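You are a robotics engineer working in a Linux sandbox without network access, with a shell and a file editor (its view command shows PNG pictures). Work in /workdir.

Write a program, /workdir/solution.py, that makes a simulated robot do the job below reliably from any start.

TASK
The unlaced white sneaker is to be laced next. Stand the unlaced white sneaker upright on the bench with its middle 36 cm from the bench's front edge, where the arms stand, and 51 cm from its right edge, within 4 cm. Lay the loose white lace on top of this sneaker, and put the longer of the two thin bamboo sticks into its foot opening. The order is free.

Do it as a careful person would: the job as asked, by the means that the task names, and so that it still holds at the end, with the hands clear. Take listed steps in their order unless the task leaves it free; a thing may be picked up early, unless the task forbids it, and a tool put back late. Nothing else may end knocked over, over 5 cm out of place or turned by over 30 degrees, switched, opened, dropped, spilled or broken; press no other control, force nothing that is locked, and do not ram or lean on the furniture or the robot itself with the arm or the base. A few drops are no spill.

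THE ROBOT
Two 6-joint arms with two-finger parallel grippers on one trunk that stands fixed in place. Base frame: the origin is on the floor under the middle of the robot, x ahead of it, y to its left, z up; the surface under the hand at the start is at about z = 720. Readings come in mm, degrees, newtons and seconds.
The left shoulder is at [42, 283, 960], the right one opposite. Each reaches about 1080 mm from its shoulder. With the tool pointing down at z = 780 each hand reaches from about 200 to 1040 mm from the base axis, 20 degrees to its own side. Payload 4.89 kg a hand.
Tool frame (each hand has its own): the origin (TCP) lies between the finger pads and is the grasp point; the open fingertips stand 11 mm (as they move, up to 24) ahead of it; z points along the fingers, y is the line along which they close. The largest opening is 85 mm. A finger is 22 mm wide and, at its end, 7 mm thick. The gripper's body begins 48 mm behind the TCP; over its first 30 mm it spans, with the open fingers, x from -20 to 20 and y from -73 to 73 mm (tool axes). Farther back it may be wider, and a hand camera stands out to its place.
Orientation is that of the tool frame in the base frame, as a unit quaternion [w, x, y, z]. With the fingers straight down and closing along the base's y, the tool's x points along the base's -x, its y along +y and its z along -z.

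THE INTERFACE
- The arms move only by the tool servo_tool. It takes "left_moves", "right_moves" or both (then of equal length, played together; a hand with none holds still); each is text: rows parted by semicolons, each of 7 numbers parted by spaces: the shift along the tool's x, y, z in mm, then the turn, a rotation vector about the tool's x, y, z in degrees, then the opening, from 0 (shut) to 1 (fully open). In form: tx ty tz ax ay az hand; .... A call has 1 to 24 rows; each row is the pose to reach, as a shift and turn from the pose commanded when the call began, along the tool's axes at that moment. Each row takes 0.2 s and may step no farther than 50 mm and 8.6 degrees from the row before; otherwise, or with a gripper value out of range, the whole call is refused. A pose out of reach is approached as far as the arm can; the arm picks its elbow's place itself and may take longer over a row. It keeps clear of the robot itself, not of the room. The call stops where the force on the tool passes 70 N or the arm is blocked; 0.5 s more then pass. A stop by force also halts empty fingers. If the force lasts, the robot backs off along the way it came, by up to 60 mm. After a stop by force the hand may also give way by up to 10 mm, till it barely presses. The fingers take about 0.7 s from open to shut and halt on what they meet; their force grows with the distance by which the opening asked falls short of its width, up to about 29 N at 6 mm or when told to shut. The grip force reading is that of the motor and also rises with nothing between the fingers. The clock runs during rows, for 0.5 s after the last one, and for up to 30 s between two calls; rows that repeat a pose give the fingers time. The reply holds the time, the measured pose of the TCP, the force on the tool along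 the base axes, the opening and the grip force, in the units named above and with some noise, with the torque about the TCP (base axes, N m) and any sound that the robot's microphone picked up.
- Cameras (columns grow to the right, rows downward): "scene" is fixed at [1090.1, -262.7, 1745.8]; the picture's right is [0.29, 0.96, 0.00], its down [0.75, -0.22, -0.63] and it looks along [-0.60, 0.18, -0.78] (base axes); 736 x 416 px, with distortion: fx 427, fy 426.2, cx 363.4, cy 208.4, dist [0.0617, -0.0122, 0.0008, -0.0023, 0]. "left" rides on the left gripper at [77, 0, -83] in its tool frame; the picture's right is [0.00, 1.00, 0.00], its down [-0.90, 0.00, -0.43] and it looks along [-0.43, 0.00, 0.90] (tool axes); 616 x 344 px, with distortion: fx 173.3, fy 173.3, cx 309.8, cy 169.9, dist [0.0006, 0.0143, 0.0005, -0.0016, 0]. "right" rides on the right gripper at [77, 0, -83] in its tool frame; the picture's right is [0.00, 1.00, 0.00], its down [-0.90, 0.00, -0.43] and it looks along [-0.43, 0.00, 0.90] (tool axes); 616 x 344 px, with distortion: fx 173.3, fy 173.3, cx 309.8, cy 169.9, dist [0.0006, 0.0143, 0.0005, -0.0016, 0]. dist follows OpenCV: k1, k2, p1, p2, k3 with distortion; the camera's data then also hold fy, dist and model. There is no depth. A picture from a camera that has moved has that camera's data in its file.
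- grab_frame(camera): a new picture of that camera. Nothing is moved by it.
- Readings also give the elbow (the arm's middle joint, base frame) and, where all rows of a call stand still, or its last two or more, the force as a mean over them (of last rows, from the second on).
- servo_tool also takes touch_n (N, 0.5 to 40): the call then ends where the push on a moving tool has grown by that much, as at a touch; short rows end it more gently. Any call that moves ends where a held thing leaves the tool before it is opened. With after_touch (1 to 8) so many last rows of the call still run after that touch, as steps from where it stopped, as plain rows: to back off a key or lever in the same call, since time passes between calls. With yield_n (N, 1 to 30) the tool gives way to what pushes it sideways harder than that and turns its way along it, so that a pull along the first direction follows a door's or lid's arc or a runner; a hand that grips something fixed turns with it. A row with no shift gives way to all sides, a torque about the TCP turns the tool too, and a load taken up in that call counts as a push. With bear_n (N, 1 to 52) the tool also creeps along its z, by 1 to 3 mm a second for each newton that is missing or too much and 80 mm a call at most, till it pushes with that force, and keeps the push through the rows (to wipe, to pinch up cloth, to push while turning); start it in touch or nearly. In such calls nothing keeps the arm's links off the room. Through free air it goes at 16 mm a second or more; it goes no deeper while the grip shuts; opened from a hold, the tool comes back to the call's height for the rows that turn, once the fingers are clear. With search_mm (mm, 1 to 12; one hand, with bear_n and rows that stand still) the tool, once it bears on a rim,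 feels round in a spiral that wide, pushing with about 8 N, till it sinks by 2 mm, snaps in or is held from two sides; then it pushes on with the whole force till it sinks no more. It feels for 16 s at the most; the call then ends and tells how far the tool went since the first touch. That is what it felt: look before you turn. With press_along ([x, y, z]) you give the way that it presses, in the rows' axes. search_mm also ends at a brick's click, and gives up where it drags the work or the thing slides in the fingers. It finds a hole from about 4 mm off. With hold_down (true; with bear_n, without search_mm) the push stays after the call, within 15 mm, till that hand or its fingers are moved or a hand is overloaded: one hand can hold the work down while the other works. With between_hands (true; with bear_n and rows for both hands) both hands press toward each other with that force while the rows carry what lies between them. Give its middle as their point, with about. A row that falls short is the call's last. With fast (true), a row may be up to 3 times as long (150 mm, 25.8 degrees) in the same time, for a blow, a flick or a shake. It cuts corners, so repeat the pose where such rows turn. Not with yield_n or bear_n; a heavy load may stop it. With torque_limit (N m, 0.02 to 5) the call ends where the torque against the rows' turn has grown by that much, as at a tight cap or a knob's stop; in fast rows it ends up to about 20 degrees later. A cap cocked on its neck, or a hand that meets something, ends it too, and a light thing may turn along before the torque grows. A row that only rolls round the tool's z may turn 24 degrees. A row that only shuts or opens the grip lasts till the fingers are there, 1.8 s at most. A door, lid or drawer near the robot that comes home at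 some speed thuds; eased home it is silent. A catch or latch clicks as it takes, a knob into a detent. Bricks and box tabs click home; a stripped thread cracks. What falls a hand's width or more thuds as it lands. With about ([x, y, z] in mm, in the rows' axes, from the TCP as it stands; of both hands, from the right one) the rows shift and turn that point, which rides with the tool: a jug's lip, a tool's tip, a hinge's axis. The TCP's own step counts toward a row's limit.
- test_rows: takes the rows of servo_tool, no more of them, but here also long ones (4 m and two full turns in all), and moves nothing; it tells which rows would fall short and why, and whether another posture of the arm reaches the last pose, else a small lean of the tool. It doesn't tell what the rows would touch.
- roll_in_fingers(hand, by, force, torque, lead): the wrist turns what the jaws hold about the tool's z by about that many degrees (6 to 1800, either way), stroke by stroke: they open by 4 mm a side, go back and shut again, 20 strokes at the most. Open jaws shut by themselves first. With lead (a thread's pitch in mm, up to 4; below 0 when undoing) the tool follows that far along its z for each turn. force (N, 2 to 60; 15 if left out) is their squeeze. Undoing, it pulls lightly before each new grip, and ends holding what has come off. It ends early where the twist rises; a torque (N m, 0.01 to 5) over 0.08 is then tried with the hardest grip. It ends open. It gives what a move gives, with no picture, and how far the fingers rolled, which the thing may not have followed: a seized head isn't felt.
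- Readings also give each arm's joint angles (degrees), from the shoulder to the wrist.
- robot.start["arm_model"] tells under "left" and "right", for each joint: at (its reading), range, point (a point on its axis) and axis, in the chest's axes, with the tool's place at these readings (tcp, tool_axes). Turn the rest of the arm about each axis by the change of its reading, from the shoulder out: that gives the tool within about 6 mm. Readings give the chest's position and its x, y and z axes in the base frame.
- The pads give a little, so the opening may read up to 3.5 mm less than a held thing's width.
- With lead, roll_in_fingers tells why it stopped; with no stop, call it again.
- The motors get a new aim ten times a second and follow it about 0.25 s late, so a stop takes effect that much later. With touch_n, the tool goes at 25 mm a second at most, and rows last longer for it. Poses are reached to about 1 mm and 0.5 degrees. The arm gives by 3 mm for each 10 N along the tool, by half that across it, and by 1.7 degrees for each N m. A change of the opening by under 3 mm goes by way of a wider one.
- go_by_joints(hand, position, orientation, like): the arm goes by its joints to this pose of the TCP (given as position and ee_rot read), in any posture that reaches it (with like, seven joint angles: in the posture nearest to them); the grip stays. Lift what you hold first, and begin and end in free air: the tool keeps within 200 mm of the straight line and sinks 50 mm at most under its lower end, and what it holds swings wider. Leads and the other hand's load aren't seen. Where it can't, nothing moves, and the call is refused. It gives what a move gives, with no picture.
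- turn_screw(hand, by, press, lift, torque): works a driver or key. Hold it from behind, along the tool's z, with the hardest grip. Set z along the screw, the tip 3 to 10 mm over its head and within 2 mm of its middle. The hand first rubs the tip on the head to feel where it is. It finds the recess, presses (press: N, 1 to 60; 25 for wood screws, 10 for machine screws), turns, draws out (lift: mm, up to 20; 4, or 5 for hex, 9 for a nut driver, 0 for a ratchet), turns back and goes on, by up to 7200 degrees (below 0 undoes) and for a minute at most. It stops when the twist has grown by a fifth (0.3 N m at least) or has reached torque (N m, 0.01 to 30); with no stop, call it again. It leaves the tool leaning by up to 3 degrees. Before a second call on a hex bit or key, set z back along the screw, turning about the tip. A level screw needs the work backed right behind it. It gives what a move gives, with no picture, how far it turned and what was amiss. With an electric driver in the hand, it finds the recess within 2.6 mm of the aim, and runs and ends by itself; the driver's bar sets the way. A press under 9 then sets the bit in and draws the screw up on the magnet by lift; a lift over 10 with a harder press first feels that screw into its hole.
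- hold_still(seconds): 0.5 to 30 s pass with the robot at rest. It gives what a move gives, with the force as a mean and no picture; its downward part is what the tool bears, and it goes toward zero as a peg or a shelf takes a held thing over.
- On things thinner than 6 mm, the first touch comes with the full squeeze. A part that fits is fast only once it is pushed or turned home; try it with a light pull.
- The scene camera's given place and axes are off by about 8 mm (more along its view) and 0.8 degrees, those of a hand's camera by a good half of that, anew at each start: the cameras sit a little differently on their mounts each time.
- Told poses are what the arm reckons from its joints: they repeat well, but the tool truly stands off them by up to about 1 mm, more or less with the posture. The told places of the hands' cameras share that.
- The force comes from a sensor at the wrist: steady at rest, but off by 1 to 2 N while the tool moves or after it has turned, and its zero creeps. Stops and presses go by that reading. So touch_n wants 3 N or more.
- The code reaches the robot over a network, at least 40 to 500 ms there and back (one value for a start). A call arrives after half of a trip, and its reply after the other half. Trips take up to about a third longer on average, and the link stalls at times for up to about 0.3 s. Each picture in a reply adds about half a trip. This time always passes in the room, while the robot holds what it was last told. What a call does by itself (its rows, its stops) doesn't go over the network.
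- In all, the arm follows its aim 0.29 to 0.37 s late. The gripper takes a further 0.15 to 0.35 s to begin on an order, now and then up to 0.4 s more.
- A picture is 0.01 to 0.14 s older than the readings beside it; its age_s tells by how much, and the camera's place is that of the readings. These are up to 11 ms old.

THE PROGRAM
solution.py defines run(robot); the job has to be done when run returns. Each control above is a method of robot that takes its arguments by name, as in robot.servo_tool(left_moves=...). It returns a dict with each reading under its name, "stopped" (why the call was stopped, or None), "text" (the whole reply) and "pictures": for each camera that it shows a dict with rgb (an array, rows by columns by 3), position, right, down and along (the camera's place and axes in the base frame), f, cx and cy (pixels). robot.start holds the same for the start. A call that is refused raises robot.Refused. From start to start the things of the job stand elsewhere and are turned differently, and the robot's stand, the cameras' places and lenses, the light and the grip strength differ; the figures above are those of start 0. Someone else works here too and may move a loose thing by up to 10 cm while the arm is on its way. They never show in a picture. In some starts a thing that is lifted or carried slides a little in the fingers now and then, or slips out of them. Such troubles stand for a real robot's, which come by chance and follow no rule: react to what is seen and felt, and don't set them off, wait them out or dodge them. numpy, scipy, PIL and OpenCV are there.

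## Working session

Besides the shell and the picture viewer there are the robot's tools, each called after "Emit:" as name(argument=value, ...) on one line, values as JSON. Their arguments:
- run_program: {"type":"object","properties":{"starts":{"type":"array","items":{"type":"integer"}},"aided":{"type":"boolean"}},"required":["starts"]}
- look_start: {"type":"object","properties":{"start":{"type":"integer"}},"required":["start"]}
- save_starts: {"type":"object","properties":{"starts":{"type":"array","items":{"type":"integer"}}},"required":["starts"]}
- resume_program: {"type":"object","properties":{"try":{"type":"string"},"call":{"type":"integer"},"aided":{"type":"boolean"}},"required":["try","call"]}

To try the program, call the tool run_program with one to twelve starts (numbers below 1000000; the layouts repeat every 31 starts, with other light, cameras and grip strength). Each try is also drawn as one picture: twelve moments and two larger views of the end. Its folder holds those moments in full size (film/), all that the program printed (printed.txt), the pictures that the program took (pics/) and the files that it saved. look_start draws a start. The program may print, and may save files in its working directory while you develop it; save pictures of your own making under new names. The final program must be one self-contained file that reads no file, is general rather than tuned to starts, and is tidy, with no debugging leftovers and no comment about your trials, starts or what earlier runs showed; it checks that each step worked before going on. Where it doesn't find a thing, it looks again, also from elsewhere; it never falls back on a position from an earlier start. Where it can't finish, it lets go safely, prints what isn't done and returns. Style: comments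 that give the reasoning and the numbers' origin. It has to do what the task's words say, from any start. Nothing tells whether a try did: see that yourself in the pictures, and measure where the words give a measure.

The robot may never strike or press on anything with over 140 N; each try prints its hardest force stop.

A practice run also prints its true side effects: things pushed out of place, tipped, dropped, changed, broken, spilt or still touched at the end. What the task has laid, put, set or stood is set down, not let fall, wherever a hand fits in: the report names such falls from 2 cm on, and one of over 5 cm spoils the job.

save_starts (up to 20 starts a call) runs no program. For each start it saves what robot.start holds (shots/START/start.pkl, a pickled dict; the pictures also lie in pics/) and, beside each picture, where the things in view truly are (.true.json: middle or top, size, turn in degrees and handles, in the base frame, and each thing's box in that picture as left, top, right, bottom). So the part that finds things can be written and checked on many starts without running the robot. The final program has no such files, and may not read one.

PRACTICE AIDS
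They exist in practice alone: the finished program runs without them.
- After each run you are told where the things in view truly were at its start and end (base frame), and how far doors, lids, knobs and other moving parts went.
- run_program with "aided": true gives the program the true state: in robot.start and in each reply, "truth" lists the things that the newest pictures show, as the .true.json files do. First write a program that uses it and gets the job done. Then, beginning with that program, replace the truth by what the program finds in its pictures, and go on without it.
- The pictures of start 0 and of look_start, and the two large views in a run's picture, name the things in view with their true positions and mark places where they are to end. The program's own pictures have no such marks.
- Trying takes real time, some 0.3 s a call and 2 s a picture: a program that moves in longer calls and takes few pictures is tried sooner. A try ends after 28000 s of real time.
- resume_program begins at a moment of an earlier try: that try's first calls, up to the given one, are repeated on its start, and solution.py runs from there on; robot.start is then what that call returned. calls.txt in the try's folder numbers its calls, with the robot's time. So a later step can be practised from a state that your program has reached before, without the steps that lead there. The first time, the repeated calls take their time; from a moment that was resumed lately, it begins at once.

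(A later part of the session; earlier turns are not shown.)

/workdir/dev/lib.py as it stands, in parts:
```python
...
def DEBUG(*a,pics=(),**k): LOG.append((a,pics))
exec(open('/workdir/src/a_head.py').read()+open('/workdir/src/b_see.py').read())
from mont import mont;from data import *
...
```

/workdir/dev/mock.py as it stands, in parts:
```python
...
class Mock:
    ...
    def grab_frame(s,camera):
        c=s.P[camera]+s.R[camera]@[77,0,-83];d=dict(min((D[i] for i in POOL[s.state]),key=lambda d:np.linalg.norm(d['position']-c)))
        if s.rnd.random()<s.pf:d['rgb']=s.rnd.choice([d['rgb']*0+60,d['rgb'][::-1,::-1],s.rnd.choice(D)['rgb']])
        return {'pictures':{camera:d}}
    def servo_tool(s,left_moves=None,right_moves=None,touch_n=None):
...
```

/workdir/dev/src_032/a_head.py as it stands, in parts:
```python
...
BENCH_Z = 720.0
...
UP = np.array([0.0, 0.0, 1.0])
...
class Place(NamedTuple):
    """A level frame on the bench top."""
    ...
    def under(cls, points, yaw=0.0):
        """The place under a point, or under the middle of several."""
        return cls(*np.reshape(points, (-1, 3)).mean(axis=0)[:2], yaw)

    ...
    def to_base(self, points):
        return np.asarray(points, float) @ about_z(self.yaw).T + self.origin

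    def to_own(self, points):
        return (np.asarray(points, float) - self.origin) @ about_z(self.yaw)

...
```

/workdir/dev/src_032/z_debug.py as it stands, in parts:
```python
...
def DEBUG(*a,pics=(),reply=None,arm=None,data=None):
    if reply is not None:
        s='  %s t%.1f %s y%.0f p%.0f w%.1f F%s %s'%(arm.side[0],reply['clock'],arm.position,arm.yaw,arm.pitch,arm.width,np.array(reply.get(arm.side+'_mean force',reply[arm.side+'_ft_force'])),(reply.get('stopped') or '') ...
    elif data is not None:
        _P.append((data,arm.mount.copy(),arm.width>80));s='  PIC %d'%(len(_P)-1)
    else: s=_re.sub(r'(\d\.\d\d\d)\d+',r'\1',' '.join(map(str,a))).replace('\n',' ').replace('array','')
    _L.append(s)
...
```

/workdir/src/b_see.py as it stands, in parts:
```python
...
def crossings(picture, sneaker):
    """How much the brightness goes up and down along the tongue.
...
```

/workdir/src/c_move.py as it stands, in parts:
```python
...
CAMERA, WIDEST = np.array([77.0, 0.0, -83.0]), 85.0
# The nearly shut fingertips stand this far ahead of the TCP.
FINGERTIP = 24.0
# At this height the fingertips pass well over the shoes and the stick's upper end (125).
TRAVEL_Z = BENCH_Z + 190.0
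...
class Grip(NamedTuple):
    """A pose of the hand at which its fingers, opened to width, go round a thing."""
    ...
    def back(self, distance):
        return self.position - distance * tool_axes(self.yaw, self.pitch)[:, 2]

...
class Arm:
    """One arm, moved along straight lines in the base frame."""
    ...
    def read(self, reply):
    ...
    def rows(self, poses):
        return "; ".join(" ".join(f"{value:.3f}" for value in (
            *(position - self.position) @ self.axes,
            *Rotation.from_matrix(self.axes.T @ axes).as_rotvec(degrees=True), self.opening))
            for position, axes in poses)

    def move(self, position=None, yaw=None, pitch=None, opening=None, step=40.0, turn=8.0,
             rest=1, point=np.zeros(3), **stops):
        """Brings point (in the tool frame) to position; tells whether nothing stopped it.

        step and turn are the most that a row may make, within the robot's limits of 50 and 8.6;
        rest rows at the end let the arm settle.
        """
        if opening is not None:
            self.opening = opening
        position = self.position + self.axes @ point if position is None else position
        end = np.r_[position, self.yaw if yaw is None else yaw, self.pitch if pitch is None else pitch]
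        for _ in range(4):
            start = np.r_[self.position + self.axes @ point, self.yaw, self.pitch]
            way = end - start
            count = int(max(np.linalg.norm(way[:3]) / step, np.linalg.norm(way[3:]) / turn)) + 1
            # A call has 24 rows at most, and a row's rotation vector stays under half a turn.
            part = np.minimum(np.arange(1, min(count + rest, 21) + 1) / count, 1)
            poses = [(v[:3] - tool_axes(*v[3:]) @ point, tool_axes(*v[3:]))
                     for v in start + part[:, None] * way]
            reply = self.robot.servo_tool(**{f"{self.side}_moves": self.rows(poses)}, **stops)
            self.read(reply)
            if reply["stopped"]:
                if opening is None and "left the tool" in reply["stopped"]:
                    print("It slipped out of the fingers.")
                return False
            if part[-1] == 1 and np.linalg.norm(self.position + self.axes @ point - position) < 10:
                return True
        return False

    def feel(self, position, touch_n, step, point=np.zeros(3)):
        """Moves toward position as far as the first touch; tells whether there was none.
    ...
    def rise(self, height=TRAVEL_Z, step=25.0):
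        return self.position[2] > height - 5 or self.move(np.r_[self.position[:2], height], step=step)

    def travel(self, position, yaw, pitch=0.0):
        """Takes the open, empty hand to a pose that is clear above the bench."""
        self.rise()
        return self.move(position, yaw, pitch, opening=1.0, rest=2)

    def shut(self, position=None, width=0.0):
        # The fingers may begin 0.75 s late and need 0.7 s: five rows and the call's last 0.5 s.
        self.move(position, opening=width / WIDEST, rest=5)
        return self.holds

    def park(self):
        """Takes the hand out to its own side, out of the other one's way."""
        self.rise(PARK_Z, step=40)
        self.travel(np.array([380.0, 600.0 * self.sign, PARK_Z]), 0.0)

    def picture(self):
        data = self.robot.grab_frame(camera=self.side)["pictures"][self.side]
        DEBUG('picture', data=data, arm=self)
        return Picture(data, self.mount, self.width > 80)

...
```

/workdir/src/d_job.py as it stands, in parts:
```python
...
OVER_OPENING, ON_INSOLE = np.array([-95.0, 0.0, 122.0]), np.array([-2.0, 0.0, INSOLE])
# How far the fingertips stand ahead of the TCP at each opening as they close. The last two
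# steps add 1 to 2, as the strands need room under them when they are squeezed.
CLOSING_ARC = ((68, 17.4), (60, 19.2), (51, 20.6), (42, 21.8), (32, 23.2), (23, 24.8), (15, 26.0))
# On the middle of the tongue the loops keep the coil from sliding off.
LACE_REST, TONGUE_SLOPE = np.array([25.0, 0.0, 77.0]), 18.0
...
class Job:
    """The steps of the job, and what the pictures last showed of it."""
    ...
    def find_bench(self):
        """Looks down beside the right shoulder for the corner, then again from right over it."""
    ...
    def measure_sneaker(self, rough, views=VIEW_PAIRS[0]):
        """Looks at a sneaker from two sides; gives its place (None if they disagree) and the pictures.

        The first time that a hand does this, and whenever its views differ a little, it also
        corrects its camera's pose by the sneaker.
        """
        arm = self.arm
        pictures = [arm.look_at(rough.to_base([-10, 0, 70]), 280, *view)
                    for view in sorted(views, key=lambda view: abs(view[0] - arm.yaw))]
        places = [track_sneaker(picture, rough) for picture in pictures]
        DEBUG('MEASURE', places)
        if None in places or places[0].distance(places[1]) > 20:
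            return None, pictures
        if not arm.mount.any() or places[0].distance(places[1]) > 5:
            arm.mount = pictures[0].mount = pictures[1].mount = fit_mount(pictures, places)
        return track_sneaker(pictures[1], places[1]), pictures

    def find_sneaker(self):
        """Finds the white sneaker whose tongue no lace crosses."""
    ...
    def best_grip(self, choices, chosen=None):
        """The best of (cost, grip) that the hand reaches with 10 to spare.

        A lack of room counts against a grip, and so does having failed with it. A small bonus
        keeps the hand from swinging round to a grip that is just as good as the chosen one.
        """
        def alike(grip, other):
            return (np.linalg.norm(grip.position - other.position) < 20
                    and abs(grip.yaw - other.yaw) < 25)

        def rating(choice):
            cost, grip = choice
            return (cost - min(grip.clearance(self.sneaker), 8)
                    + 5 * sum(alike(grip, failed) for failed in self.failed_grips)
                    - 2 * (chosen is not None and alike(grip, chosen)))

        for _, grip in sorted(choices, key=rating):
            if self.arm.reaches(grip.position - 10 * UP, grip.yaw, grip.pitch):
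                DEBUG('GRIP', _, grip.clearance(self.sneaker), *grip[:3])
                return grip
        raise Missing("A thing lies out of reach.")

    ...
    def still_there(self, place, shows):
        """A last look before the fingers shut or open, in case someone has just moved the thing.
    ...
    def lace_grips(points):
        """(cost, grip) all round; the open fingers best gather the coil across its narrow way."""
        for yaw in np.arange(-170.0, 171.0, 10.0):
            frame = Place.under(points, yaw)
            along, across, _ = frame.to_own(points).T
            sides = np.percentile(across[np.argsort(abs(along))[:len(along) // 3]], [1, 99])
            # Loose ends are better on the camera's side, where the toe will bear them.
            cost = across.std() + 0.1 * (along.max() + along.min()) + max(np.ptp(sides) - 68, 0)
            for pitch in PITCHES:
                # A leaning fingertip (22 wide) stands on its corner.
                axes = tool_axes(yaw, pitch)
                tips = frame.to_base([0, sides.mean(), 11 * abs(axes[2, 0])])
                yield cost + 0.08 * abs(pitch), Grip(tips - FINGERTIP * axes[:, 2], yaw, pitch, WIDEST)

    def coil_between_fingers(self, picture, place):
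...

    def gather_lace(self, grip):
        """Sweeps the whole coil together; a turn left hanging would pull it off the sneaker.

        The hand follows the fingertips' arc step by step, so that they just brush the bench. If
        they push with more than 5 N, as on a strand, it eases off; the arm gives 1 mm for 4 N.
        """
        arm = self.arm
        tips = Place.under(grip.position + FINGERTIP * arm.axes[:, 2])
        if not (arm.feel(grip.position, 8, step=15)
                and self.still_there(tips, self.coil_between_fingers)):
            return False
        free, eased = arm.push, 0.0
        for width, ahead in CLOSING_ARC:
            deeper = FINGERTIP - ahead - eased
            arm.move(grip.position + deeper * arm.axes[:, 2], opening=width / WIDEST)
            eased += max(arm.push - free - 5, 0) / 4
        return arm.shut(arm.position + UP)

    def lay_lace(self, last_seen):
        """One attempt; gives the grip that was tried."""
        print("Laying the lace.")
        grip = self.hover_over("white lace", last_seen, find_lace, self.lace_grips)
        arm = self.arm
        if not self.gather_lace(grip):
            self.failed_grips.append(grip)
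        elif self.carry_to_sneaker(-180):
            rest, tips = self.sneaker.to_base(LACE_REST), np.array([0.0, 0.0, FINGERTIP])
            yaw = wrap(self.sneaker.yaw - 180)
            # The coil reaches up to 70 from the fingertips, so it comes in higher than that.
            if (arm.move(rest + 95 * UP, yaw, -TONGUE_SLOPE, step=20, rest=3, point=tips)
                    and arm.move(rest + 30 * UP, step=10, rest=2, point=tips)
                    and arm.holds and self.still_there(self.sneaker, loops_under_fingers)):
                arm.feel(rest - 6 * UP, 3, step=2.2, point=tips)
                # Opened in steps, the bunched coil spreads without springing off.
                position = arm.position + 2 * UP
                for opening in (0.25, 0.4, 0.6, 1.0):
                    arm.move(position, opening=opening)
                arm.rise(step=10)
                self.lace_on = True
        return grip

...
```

View /tmp/a.png

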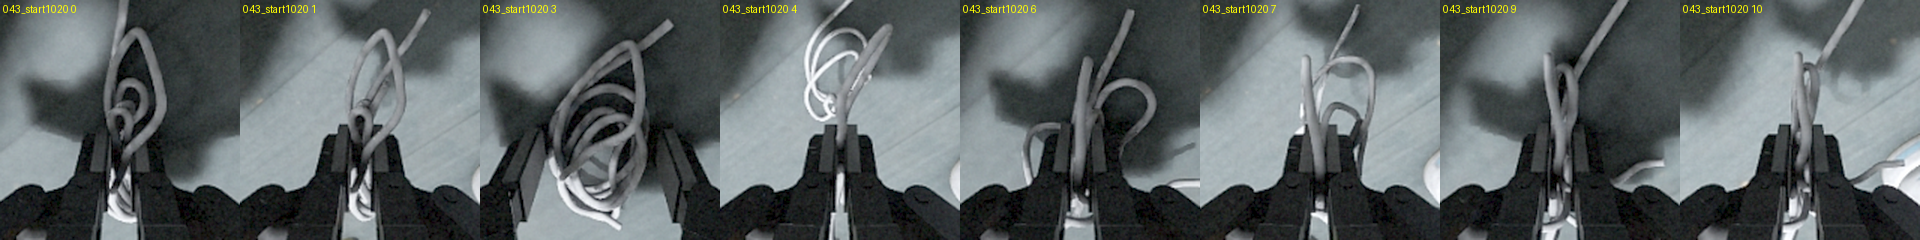

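```bash
cd /workdir && cp -r src dev/src_040 && python3 - <<'E'
def rep(f,a,b):
    s=open(f).read(); assert s.count(a)==1,(f,a,s.count(a)); open(f,'w').write(s.replace(a,b))
c='src/c_move.py';d='src/d_job.py';b='src/b_see.py'
rep(c,'''# The nearly shut fingertips stand this far ahead of the TCP.
FINGERTIP = 24.0
''','''# The fingertips stand this far ahead of the TCP when nearly shut and when wide open.
FINGERTIP, OPEN_FINGERTIP = 24.0, 11.0
''')
rep(c,'''    def move(self, position=None''','''    def servo(self, rows, **stops):
        """Plays the rows; gives the reason why they were stopped, if they were."""
        reply = self.robot.servo_tool(**{f"{self.side}_moves": rows}, **stops)
        self.read(reply)
        return reply["stopped"]

    def move(self, position=None''')
rep(c,'''            reply = self.robot.servo_tool(**{f"{self.side}_moves": self.rows(poses)}, **stops)
            self.read(reply)
            if reply["stopped"]:
                if opening is None and "left the tool" in reply["stopped"]:
''','''            if stopped := self.servo(self.rows(poses), **stops):
                if opening is None and "left the tool" in stopped:
''')
rep(c,'''    def park(self):''','''    def sweep_shut(self):
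        """Sets the open fingertips on the bench and shuts them slowly, bearing on it with 3 N."""
        def bear(widths):
            openings = np.clip(np.divide(widths, WIDEST), 0, 1)
            return self.servo("; ".join(f"0 0 0 0 0 0 {value:.3f}" for value in openings), bear_n=3)

        bear([WIDEST] * 4)
        self.opening = 0.0
        # The robot may take the tips' rubbing for a hold that is lost, and end the call early.
        for _ in range(8):
            if not bear(np.arange(min(self.width, WIDEST) - 4, -10, -4)):
                break

    def park(self):''')
s=open(d).read()
i=s.index('# How far the fingertips stand ahead');j=s.index('# On the middle of the tongue')
s=s[:i]+s[j:]
i=s.index('    def gather_lace');j=s.index('    def lay_lace')
s=s[:i]+'''    def gather_lace(self, grip):
        """Sweeps the whole coil together; a turn left hanging would pull it off the sneaker.

        A fingertip that lands on a strand keeps the hand 3 or more too high, and turns get out
        under it. The coil is narrower once it has been squeezed, so it is then swept again.
        """
        arm, tips = self.arm, Place.under(grip.back(-OPEN_FINGERTIP))
        if not arm.feel(grip.back(20), 8, step=15):
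            return False
        for _ in range(3):
            arm.move(grip.back(20), opening=1.0)
            if not self.still_there(tips, self.coil_between_fingers):
                return False
            arm.feel(grip.back(2), 8, step=10)
            arm.sweep_shut()
            DEBUG('SWEPT', arm.position[2] - grip.back(FINGERTIP - OPEN_FINGERTIP)[2], arm.width)
            if arm.position[2] < grip.back(FINGERTIP - OPEN_FINGERTIP)[2] + 2:
                break
        return arm.holds

'''+s[j:]
open(d,'w').write(s)
rep(d,'''                yield cost + 0.08 * abs(pitch), Grip(tips - FINGERTIP * axes[:, 2], yaw, pitch, WIDEST)
''','''                position = tips - OPEN_FINGERTIP * axes[:, 2]
                yield cost + 0.08 * abs(pitch), Grip(position, yaw, pitch, WIDEST)
''')
rep(d,'reaches with 10 to spare','reaches with 5 to spare')
rep(d,'grip.position - 10 * UP','grip.position - 5 * UP')
rep(d,'''        arm = self.arm
        if not arm.holds:
            return False
        if np.linalg.norm(arm.position - grip.position) > 10:
            arm.rise()
            arm.move(np.r_[grip.position[:2], TRAVEL_Z], grip.yaw, grip.pitch, step=25)
            arm.feel(grip.position, 6, step=10)
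''','''        arm, down = self.arm, np.r_[grip.position[:2], BENCH_Z + FINGERTIP]
        if not arm.holds:
            return False
        if np.linalg.norm(arm.position - down) > 10:
            arm.rise()
            arm.move(np.r_[down[:2], TRAVEL_Z], grip.yaw, grip.pitch, step=25)
            arm.feel(down, 6, step=10)
''')
E
cat > dev/x_cycle.py <<'E'
def tr(robot,arm,name):
    t=[t for t in robot.grab_frame(camera=arm.side)['truth'] if t['name']==name];return t[0] if t else None
_K=[]
def _run(robot):
    j=Job(robot);arm=j.arm;j.find_bench();j.find_sneaker();j.stick_in=True
    sw=Arm.sweep_shut
    def sweep(self):sw(self);self.picture();_K.append(_P[-1])
    Arm.sweep_shut=sweep
    for w in range(CYCLES):
        g=j.lay_lace(Place(*HOME[:2]));arm=j.arm
        n=len(_P);pl,pics=j.measure_sneaker(j.sneaker);_K.extend(_P[n:])
        t=tr(robot,arm,'white lace');s=tr(robot,arm,'unlaced white sneaker');S=Place(*s['centre'][:2],s['yaw'])
        print(w,g.yaw,g.pitch,[l[6:] for l in _L if l.startswith('SWEPT')][-1],S.to_own(t['centre']).round(),t['top_z']-720,[round(crossings(p,pl),2) for p in pics])
        if t['centre'][2]<785:break
        c=np.r_[S.to_own(t['centre'])[:2],0];c[2]=87-.35*c[0]+1;tips=FINGERTIP*UP
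        arm.travel(S.to_base(c)+110*UP,-90,-18);arm.move(S.to_base(c),step=8,point=tips);arm.shut();arm.rise(step=12)
        p=np.array(HOME);arm.move(p+160*UP,[-30,-80,20][w%3],0,step=25);arm.move(p,step=10)
        for o in (.3,.6,1):arm.move(opening=o)
    _P[:]=_K
CYCLES=8;HOME=[340,-210,750.]
E
python3 dev/build.py dev dev/x_cycle.py
```

```text
1257 lines
```

Emit:
resume_program(try="040_start1020", call=71, aided=true)

```text
start 1020: the program ran to its end; ended at 1135 s after 389 calls; force stops 0; side effects: none; picture: runs/044_start1020/film.png
truly, at the start (base frame, mm): unlaced white sneaker middle [337.0, 218.0, 773.0], turned 1.0 degrees; workbench top [485.0, 30.0, 720.0], turned -90.0 degrees; white lace middle [301.0, -207.0, 727.0]; bamboo lacing stick middle [520.0, 175.0, 722.0], turned 65.0 degrees; cream polishing rag middle [672.0, -83.0, 726.0], its own corners [[593.0, -57.0, 723.0], [595.0, -58.0, 729.0], [744.0, -47.0, 729.0], [742.0, -44.0, 723.0]], 55% lying open; striped lace middle [629.0, 347.0, 750.0]; white sneaker middle [641.0, 295.0, 773.0], turned -54.0 degrees; black canvas shoe middle [707.0, 18.0, 764.0], turned 169.0 degrees; shoe cleaner spray trigger middle [459.0, -481.0, 900.0], turned to -0.0 degrees (shut 0.0, open 20.0); brown dusting brush middle [655.0, -335.0, 737.0], turned -2.0 degrees; sponge middle [500.0, -400.0, 736.0]
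truly, at the end (base frame, mm): unlaced white sneaker middle [489.0, -65.0, 773.0], turned 92.0 degrees; workbench top [485.0, 30.0, 720.0], turned -90.0 degrees; white lace middle [359.0, -204.0, 730.0]; bamboo lacing stick middle [493.0, -135.0, 791.0], turned 93.0 degrees; sponge middle [500.0, -400.0, 736.0]; shoe cleaner spray trigger middle [459.0, -481.0, 900.0], turned to -0.0 degrees (shut 0.0, open 20.0); brown dusting brush middle [655.0, -335.0, 737.0], turned -2.0 degrees; shoe cleaner spray middle [470.0, -510.0, 832.0], turned -70.0 degrees; cream polishing rag middle [672.0, -83.0, 726.0], its own corners [[593.0, -57.0, 723.0], [595.0, -58.0, 729.0], [744.0, -47.0, 729.0], [742.0, -44.0, 723.0]], 55% lying open; pale buffing brush middle [595.0, -460.0, 737.0], turned -95.0 degrees; black polishing brush middle [670.0, -465.0, 737.0], turned -86.0 degrees; black canvas shoe middle [707.0, 18.0, 764.0], turned 169.0 degrees
truly, parts that move: shoe cleaner spray trigger turns from 0 (shut) to 20 (open) degrees: -0 at the start, -0 to -0 on the way, -0 at the end
Laying the lace.
0 -40.0 0.0 0.100 13.2 [39. 10. 86.] 117.0 [0.15, 0.09]
Laying the lace.
1 10.0 0.0 -0.100 4.8 [33. -8. 80.] 114.0 [0.3, 0.16]
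Laying the lace.
2 -120.0 0.0 -0.100 7.9 [32. -5. 81.] 120.0 [0.18, 0.15]
Laying the lace.
3 -30.0 0.0 0.100 8.9 [29. -6. 84.] 108.0 [0.25, 0.22]
Laying the lace.
4 -30.0 0.0 0.0 10.1 [27. -6. 85.] 110.0 [0.26, 0.2]
Laying the lace.
5 80.0 0.0 0.0 8.4 [31.  4. 83.] 113.0 [0.28, 0.15]
Laying the lace.
6 20.0 0.0 0.0 8.9 [40.  3. 82.] 109.0 [0.2, 0.14]
Laying the lace.
7 150.0 0.0 0.299 8.9 [26. -7. 85.] 111.0 [0.32, 0.19]
rounds 0
```

```bash
cd /workdir && wc -l src/* && cat src/a_head.py && cat src/c_move.py
```

```text
  114 src/a_head.py
  415 src/b_see.py
  194 src/c_move.py
  494 src/d_job.py
   20 src/z_debug.py
 1237 total
"""Stands the unlaced white sneaker at its place on the bench, leans the longer bamboo
stick into its foot opening and lays the white lace on top of it.

Everything is found with the hand cameras. One hand works at a time, whichever has the
things in easy reach. Things may be moved by someone else or slip, so each is looked at
again just before it is touched, and a loop does whichever part of the job the pictures
show as not done.

Lengths are in mm, angles in degrees, forces in newtons. Sizes of the sneaker, the lace,
the sticks and the gripper are measures of those things; no place on the bench is assumed.
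"""
from itertools import product
from typing import NamedTuple

import cv2
import numpy as np
from scipy import ndimage
from scipy.optimize import least_squares
from scipy.signal import find_peaks
from scipy.spatial import cKDTree
from scipy.spatial.distance import cdist
from scipy.spatial.transform import Rotation
from scipy.stats import siegelslopes

# From the task.
BENCH_Z = 720.0
FROM_FRONT, FROM_RIGHT = 360.0, 510.0

# The sneaker (275 x 107 x 107) in its own frame: the origin is on the bench under its
# middle, x runs to the toe, z up. Its ten yellow lace loops are its clearest marks.
LOOPS = np.array([(x, side * y, z) for side in (-1, 1) for x, y, z in (
    (-17.0, 31.0, 90.8), (1.8, 28.5, 86.0), (20.7, 28.0, 78.8), (40.3, 28.4, 70.4),
    (57.2, 27.6, 64.5))])
FOOT_OPENING = np.array([(x, y, 84.0) for x in (-95, -75, -55) for y in (-12, 12)])
INSOLE = 27.0
WHITE_TOP = np.array([(x, y, z) for x, z in ((10, 82.0), (40, 72.0), (75, 52.0), (105, 52.0))
                      for y in (-12, 12)])
# Cross sections (x, half width at the sole, half width at the top, height) and, between
# them, points all over its sides and top.
SECTIONS = np.array([(-138, 10, 5, 60), (-120, 34, 20, 101), (-28, 42, 28, 107),
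                     (45, 53, 34, 74), (100, 42, 28, 58), (138, 12, 8, 40)])
SKIN = np.array([(x, side * y, z)
                 for x, sole, top, height in np.linspace(SECTIONS[:-1], SECTIONS[1:], 10).reshape(-1, 4)
                 for y, z in (*np.linspace((sole, 0), (top, height), 9), (top / 3, height))
                 for side in (-1, 1)])

# The long stick measures 170, the short one 115: a length within 22 of 170 tells the long one.
STICK_LENGTH, STICK_SLACK = 170.0, 22.0

# Warmth is log(red / blue), measured from the bench's. Bare bench stays within BARE of
# that, shadows included; the white of the lace and the sneaker lies at WHITE.
BARE, WHITE = 0.12, 0.08
# Along a bare tongue the brightness varies by 0.05 at most. The loose white lace makes that
# 0.09 or more, the other white sneaker's black lacing over 0.3.
CROSSED, LACED = 0.07, 0.15

UP = np.array([0.0, 0.0, 1.0])


class Unfinished(Exception):
    """The job can't go on."""


class Missing(Exception):
    """The stick or the lace can't be got; the rest of the job can still be done."""


def about_z(angle):
    return Rotation.from_euler("z", angle, degrees=True).as_matrix()


def heading(angle):
    """The level unit vector at this angle from the base's x."""
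    return about_z(angle)[:, 0]


def angle_of(vector):
    return float(np.degrees(np.arctan2(vector[1], vector[0])))


def wrap(angle):
    return (angle + 180.0) % 360.0 - 180.0


class Place(NamedTuple):
    """A level frame on the bench top."""
    x: float
    y: float
    yaw: float = 0.0

    @classmethod
    def under(cls, points, yaw=0.0):
        """The place under a point, or under the middle of several."""
        return cls(*np.reshape(points, (-1, 3)).mean(axis=0)[:2], yaw)

    @property
    def origin(self):
        return np.array([self.x, self.y, BENCH_Z])

    def to_base(self, points):
        return np.asarray(points, float) @ about_z(self.yaw).T + self.origin

    def to_own(self, points):
        return (np.asarray(points, float) - self.origin) @ about_z(self.yaw)

    def distance(self, other):
        return float(np.hypot(self.x - other.x, self.y - other.y))

    def grid(self, x_range, y_range, step, z=0.0):
        """Points in the base frame; rows run along this frame's x, columns along its y."""
        x, y = np.meshgrid(np.arange(*x_range, step), np.arange(*y_range, step), indexing="ij")
        return self.to_base(np.stack([x, y, np.full(x.shape, z)], axis=-1))


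# ---------------------------------------------------------------------------- moving

# From the robot's description: the camera's place in the tool frame and the widest opening.
CAMERA, WIDEST = np.array([77.0, 0.0, -83.0]), 85.0
# The fingertips stand this far ahead of the TCP when nearly shut and when wide open.
FINGERTIP, OPEN_FINGERTIP = 24.0, 11.0
# At this height the fingertips pass well over the shoes and the stick's upper end (125).
TRAVEL_Z = BENCH_Z + 190.0
# Here they clear everything on the bench, the spray bottle (225) included.
PARK_Z = BENCH_Z + 360.0
# With the fingers down a hand reaches from about 280 to 870 from its arm's first axis, and
# it has to keep about 300 from the other arm's.
EASY_REACH, REACH_SLACK = 570.0, 220.0
# Nearer to the robot than that, the hand gets down to the bench only by leaning.
PITCHES = (0.0, 15.0, -15.0, 30.0, -30.0)


def tool_axes(yaw, pitch=0.0):
    """Fingers down with the camera behind them as seen along yaw; pitch tilts them toward it."""
    return about_z(yaw) @ Rotation.from_euler("y", 180.0 + pitch, degrees=True).as_matrix()


class Grip(NamedTuple):
    """A pose of the hand at which its fingers, opened to width, go round a thing."""
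    position: np.ndarray
    yaw: float
    pitch: float
    width: float

    def back(self, distance):
        return self.position - distance * tool_axes(self.yaw, self.pitch)[:, 2]

    @property
    def hover(self):
        """Where the hand takes its last look before it goes in along its fingers."""
        return self.back(120)

    def clearance(self, sneaker):
        """How far the hand, taken as a few balls (x, y, z, radius), stays from the sneaker."""
        balls = np.array([(77, 0, -97, 30), (35, 0, -95, 25), (0, 0, -95, 42)] + [
            (0, side * y, z, radius) for side in (-1, 1) for y, z, radius in (
                (self.width / 2 + 4, 8, 12), (self.width / 2 + 8, -18, 15),
                (self.width / 4 + 28, -50, 22))])
        centres = self.position + balls[:, :3] @ tool_axes(self.yaw, self.pitch).T
        return float((cdist(sneaker.to_own(centres), SKIN) - balls[:, 3:]).min())


class Arm:
    """One arm, moved along straight lines in the base frame."""

    def __init__(self, robot, side):
        self.robot, self.side = robot, side
        self.sign = 1 if side == "left" else -1
        # Where the first joint's axis stands, by the arm's model.
        self.foot = np.array([60.0, 420.0 * self.sign])
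        self.mount = np.zeros(6)
        self.opening = 1.0
        self.read(robot.start)

    def read(self, reply):
        w, x, y, z = reply[f"{self.side}_ee_rot"]
        self.axes = Rotation.from_quat([x, y, z, w]).as_matrix()
        self.position = np.array(reply[f"{self.side}_position"], float)
        self.yaw = wrap(angle_of(self.axes[:, 1]) - 90)
        self.pitch = float(np.degrees(np.arcsin(self.axes[2, 0])))
        self.width = reply[f"{self.side}_gripper_width"]
        self.push = -float(self.axes[:, 2] @ reply[f"{self.side}_ft_force"])
        DEBUG('read', self.side, reply=reply, arm=self)

    @property
    def holds(self):
        """Whether something keeps the fingers from closing; the thinnest thing reads 3.5."""
        return self.width > self.opening * WIDEST + 1.5

    def strain(self, points):
        """How near the worst of the points comes to a limit of the reach, which lies at 290."""
        own, other = (np.linalg.norm(np.array(points)[:, :2] - self.foot * (1, side), axis=1)
                      for side in (1, -1))
        return max(*abs(own - EASY_REACH), *(EASY_REACH + 20 - other))

    def reaches(self, position, yaw, pitch=0.0):
        """Whether the hand can go in along its fingers to this pose, short of the wrist's end stops.

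        The wrist turns 175 either way and stands 133 beside the arm's plane.
        """
        out = position[:2] - self.foot
        wrist = self.sign * (yaw - angle_of(out)) - np.degrees(133 / np.linalg.norm(out))
        if abs(wrist) > 163 or abs(yaw) > 173:
            return False
        # A row turns the short way round, so one in between leads the test the way that move goes.
        axes = tool_axes(yaw, pitch)
        between = np.r_[position[:2], TRAVEL_Z], tool_axes((self.yaw + yaw) / 2, pitch)
        rows = self.rows([between] + [(position - back * axes[:, 2], axes) for back in (120, 60, 0)])
        return "fall short" not in self.robot.test_rows(**{f"{self.side}_moves": rows})["text"]

    def rows(self, poses):
        return "; ".join(" ".join(f"{value:.3f}" for value in (
            *(position - self.position) @ self.axes,
            *Rotation.from_matrix(self.axes.T @ axes).as_rotvec(degrees=True), self.opening))
            for position, axes in poses)

    def servo(self, rows, **stops):
        """Plays the rows; gives the reason why they were stopped, if they were."""
        reply = self.robot.servo_tool(**{f"{self.side}_moves": rows}, **stops)
        self.read(reply)
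        return reply["stopped"]

    def move(self, position=None, yaw=None, pitch=None, opening=None, step=40.0, turn=8.0,
             rest=1, point=np.zeros(3), **stops):
        """Brings point (in the tool frame) to position; tells whether nothing stopped it.

        step and turn are the most that a row may make, within the robot's limits of 50 and 8.6;
        rest rows at the end let the arm settle.
        """
        if opening is not None:
            self.opening = opening
        position = self.position + self.axes @ point if position is None else position
        end = np.r_[position, self.yaw if yaw is None else yaw, self.pitch if pitch is None else pitch]
        for _ in range(4):
            start = np.r_[self.position + self.axes @ point, self.yaw, self.pitch]
            way = end - start
            count = int(max(np.linalg.norm(way[:3]) / step, np.linalg.norm(way[3:]) / turn)) + 1
            # A call has 24 rows at most, and a row's rotation vector stays under half a turn.
            part = np.minimum(np.arange(1, min(count + rest, 21) + 1) / count, 1)
            poses = [(v[:3] - tool_axes(*v[3:]) @ point, tool_axes(*v[3:]))
                     for v in start + part[:, None] * way]
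            if stopped := self.servo(self.rows(poses), **stops):
                if opening is None and "left the tool" in stopped:
                    print("It slipped out of the fingers.")
                return False
            if part[-1] == 1 and np.linalg.norm(self.position + self.axes @ point - position) < 10:
                return True
        return False

    def feel(self, position, touch_n, step, point=np.zeros(3)):
        """Moves toward position as far as the first touch; tells whether there was none.

        The force reading is off by 1 to 2 N in motion, so touch_n is 3 N or more, the more the
        faster. It may also jump in free air: a touch counts only once the next call gets no farther.
        """
        for _ in range(10):
            before = self.position
            if self.move(position, step=step, point=point, touch_n=touch_n):
                return True
            if np.linalg.norm(self.position - before) < min(2.0, step / 2):
                break
        return False

    def rise(self, height=TRAVEL_Z, step=25.0):
        return self.position[2] > height - 5 or self.move(np.r_[self.position[:2], height], step=step)

    def travel(self, position, yaw, pitch=0.0):
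        """Takes the open, empty hand to a pose that is clear above the bench."""
        self.rise()
        return self.move(position, yaw, pitch, opening=1.0, rest=2)

    def shut(self, position=None, width=0.0):
        # The fingers may begin 0.75 s late and need 0.7 s: five rows and the call's last 0.5 s.
        self.move(position, opening=width / WIDEST, rest=5)
        return self.holds

    def sweep_shut(self):
        """Sets the open fingertips on the bench and shuts them slowly, bearing on it with 3 N."""
        def bear(widths):
            openings = np.clip(np.divide(widths, WIDEST), 0, 1)
            return self.servo("; ".join(f"0 0 0 0 0 0 {value:.3f}" for value in openings), bear_n=3)

        bear([WIDEST] * 4)
        self.opening = 0.0
        # The robot may take the tips' rubbing for a hold that is lost, and end the call early.
        for _ in range(8):
            if not bear(np.arange(min(self.width, WIDEST) - 4, -10, -4)):
                break

    def park(self):
        """Takes the hand out to its own side, out of the other one's way."""
        self.rise(PARK_Z, step=40)
        self.travel(np.array([380.0, 600.0 * self.sign, PARK_Z]), 0.0)

    def picture(self):
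        data = self.robot.grab_frame(camera=self.side)["pictures"][self.side]
        DEBUG('picture', data=data, arm=self)
        return Picture(data, self.mount, self.width > 80)

    def look_at(self, target, distance, yaw=0.0, lean=5.0):
        """A picture of target, looking along yaw and leaning from straight down by lean.

        The middle of the part that the gripper leaves free lies 5 degrees off the fingers' line.
        """
        ray = np.sin(np.radians(lean)) * heading(yaw) - np.cos(np.radians(lean)) * UP
        self.travel(target - distance * ray - tool_axes(yaw, 5 - lean) @ CAMERA, yaw, 5 - lean)
        return self.picture()
```

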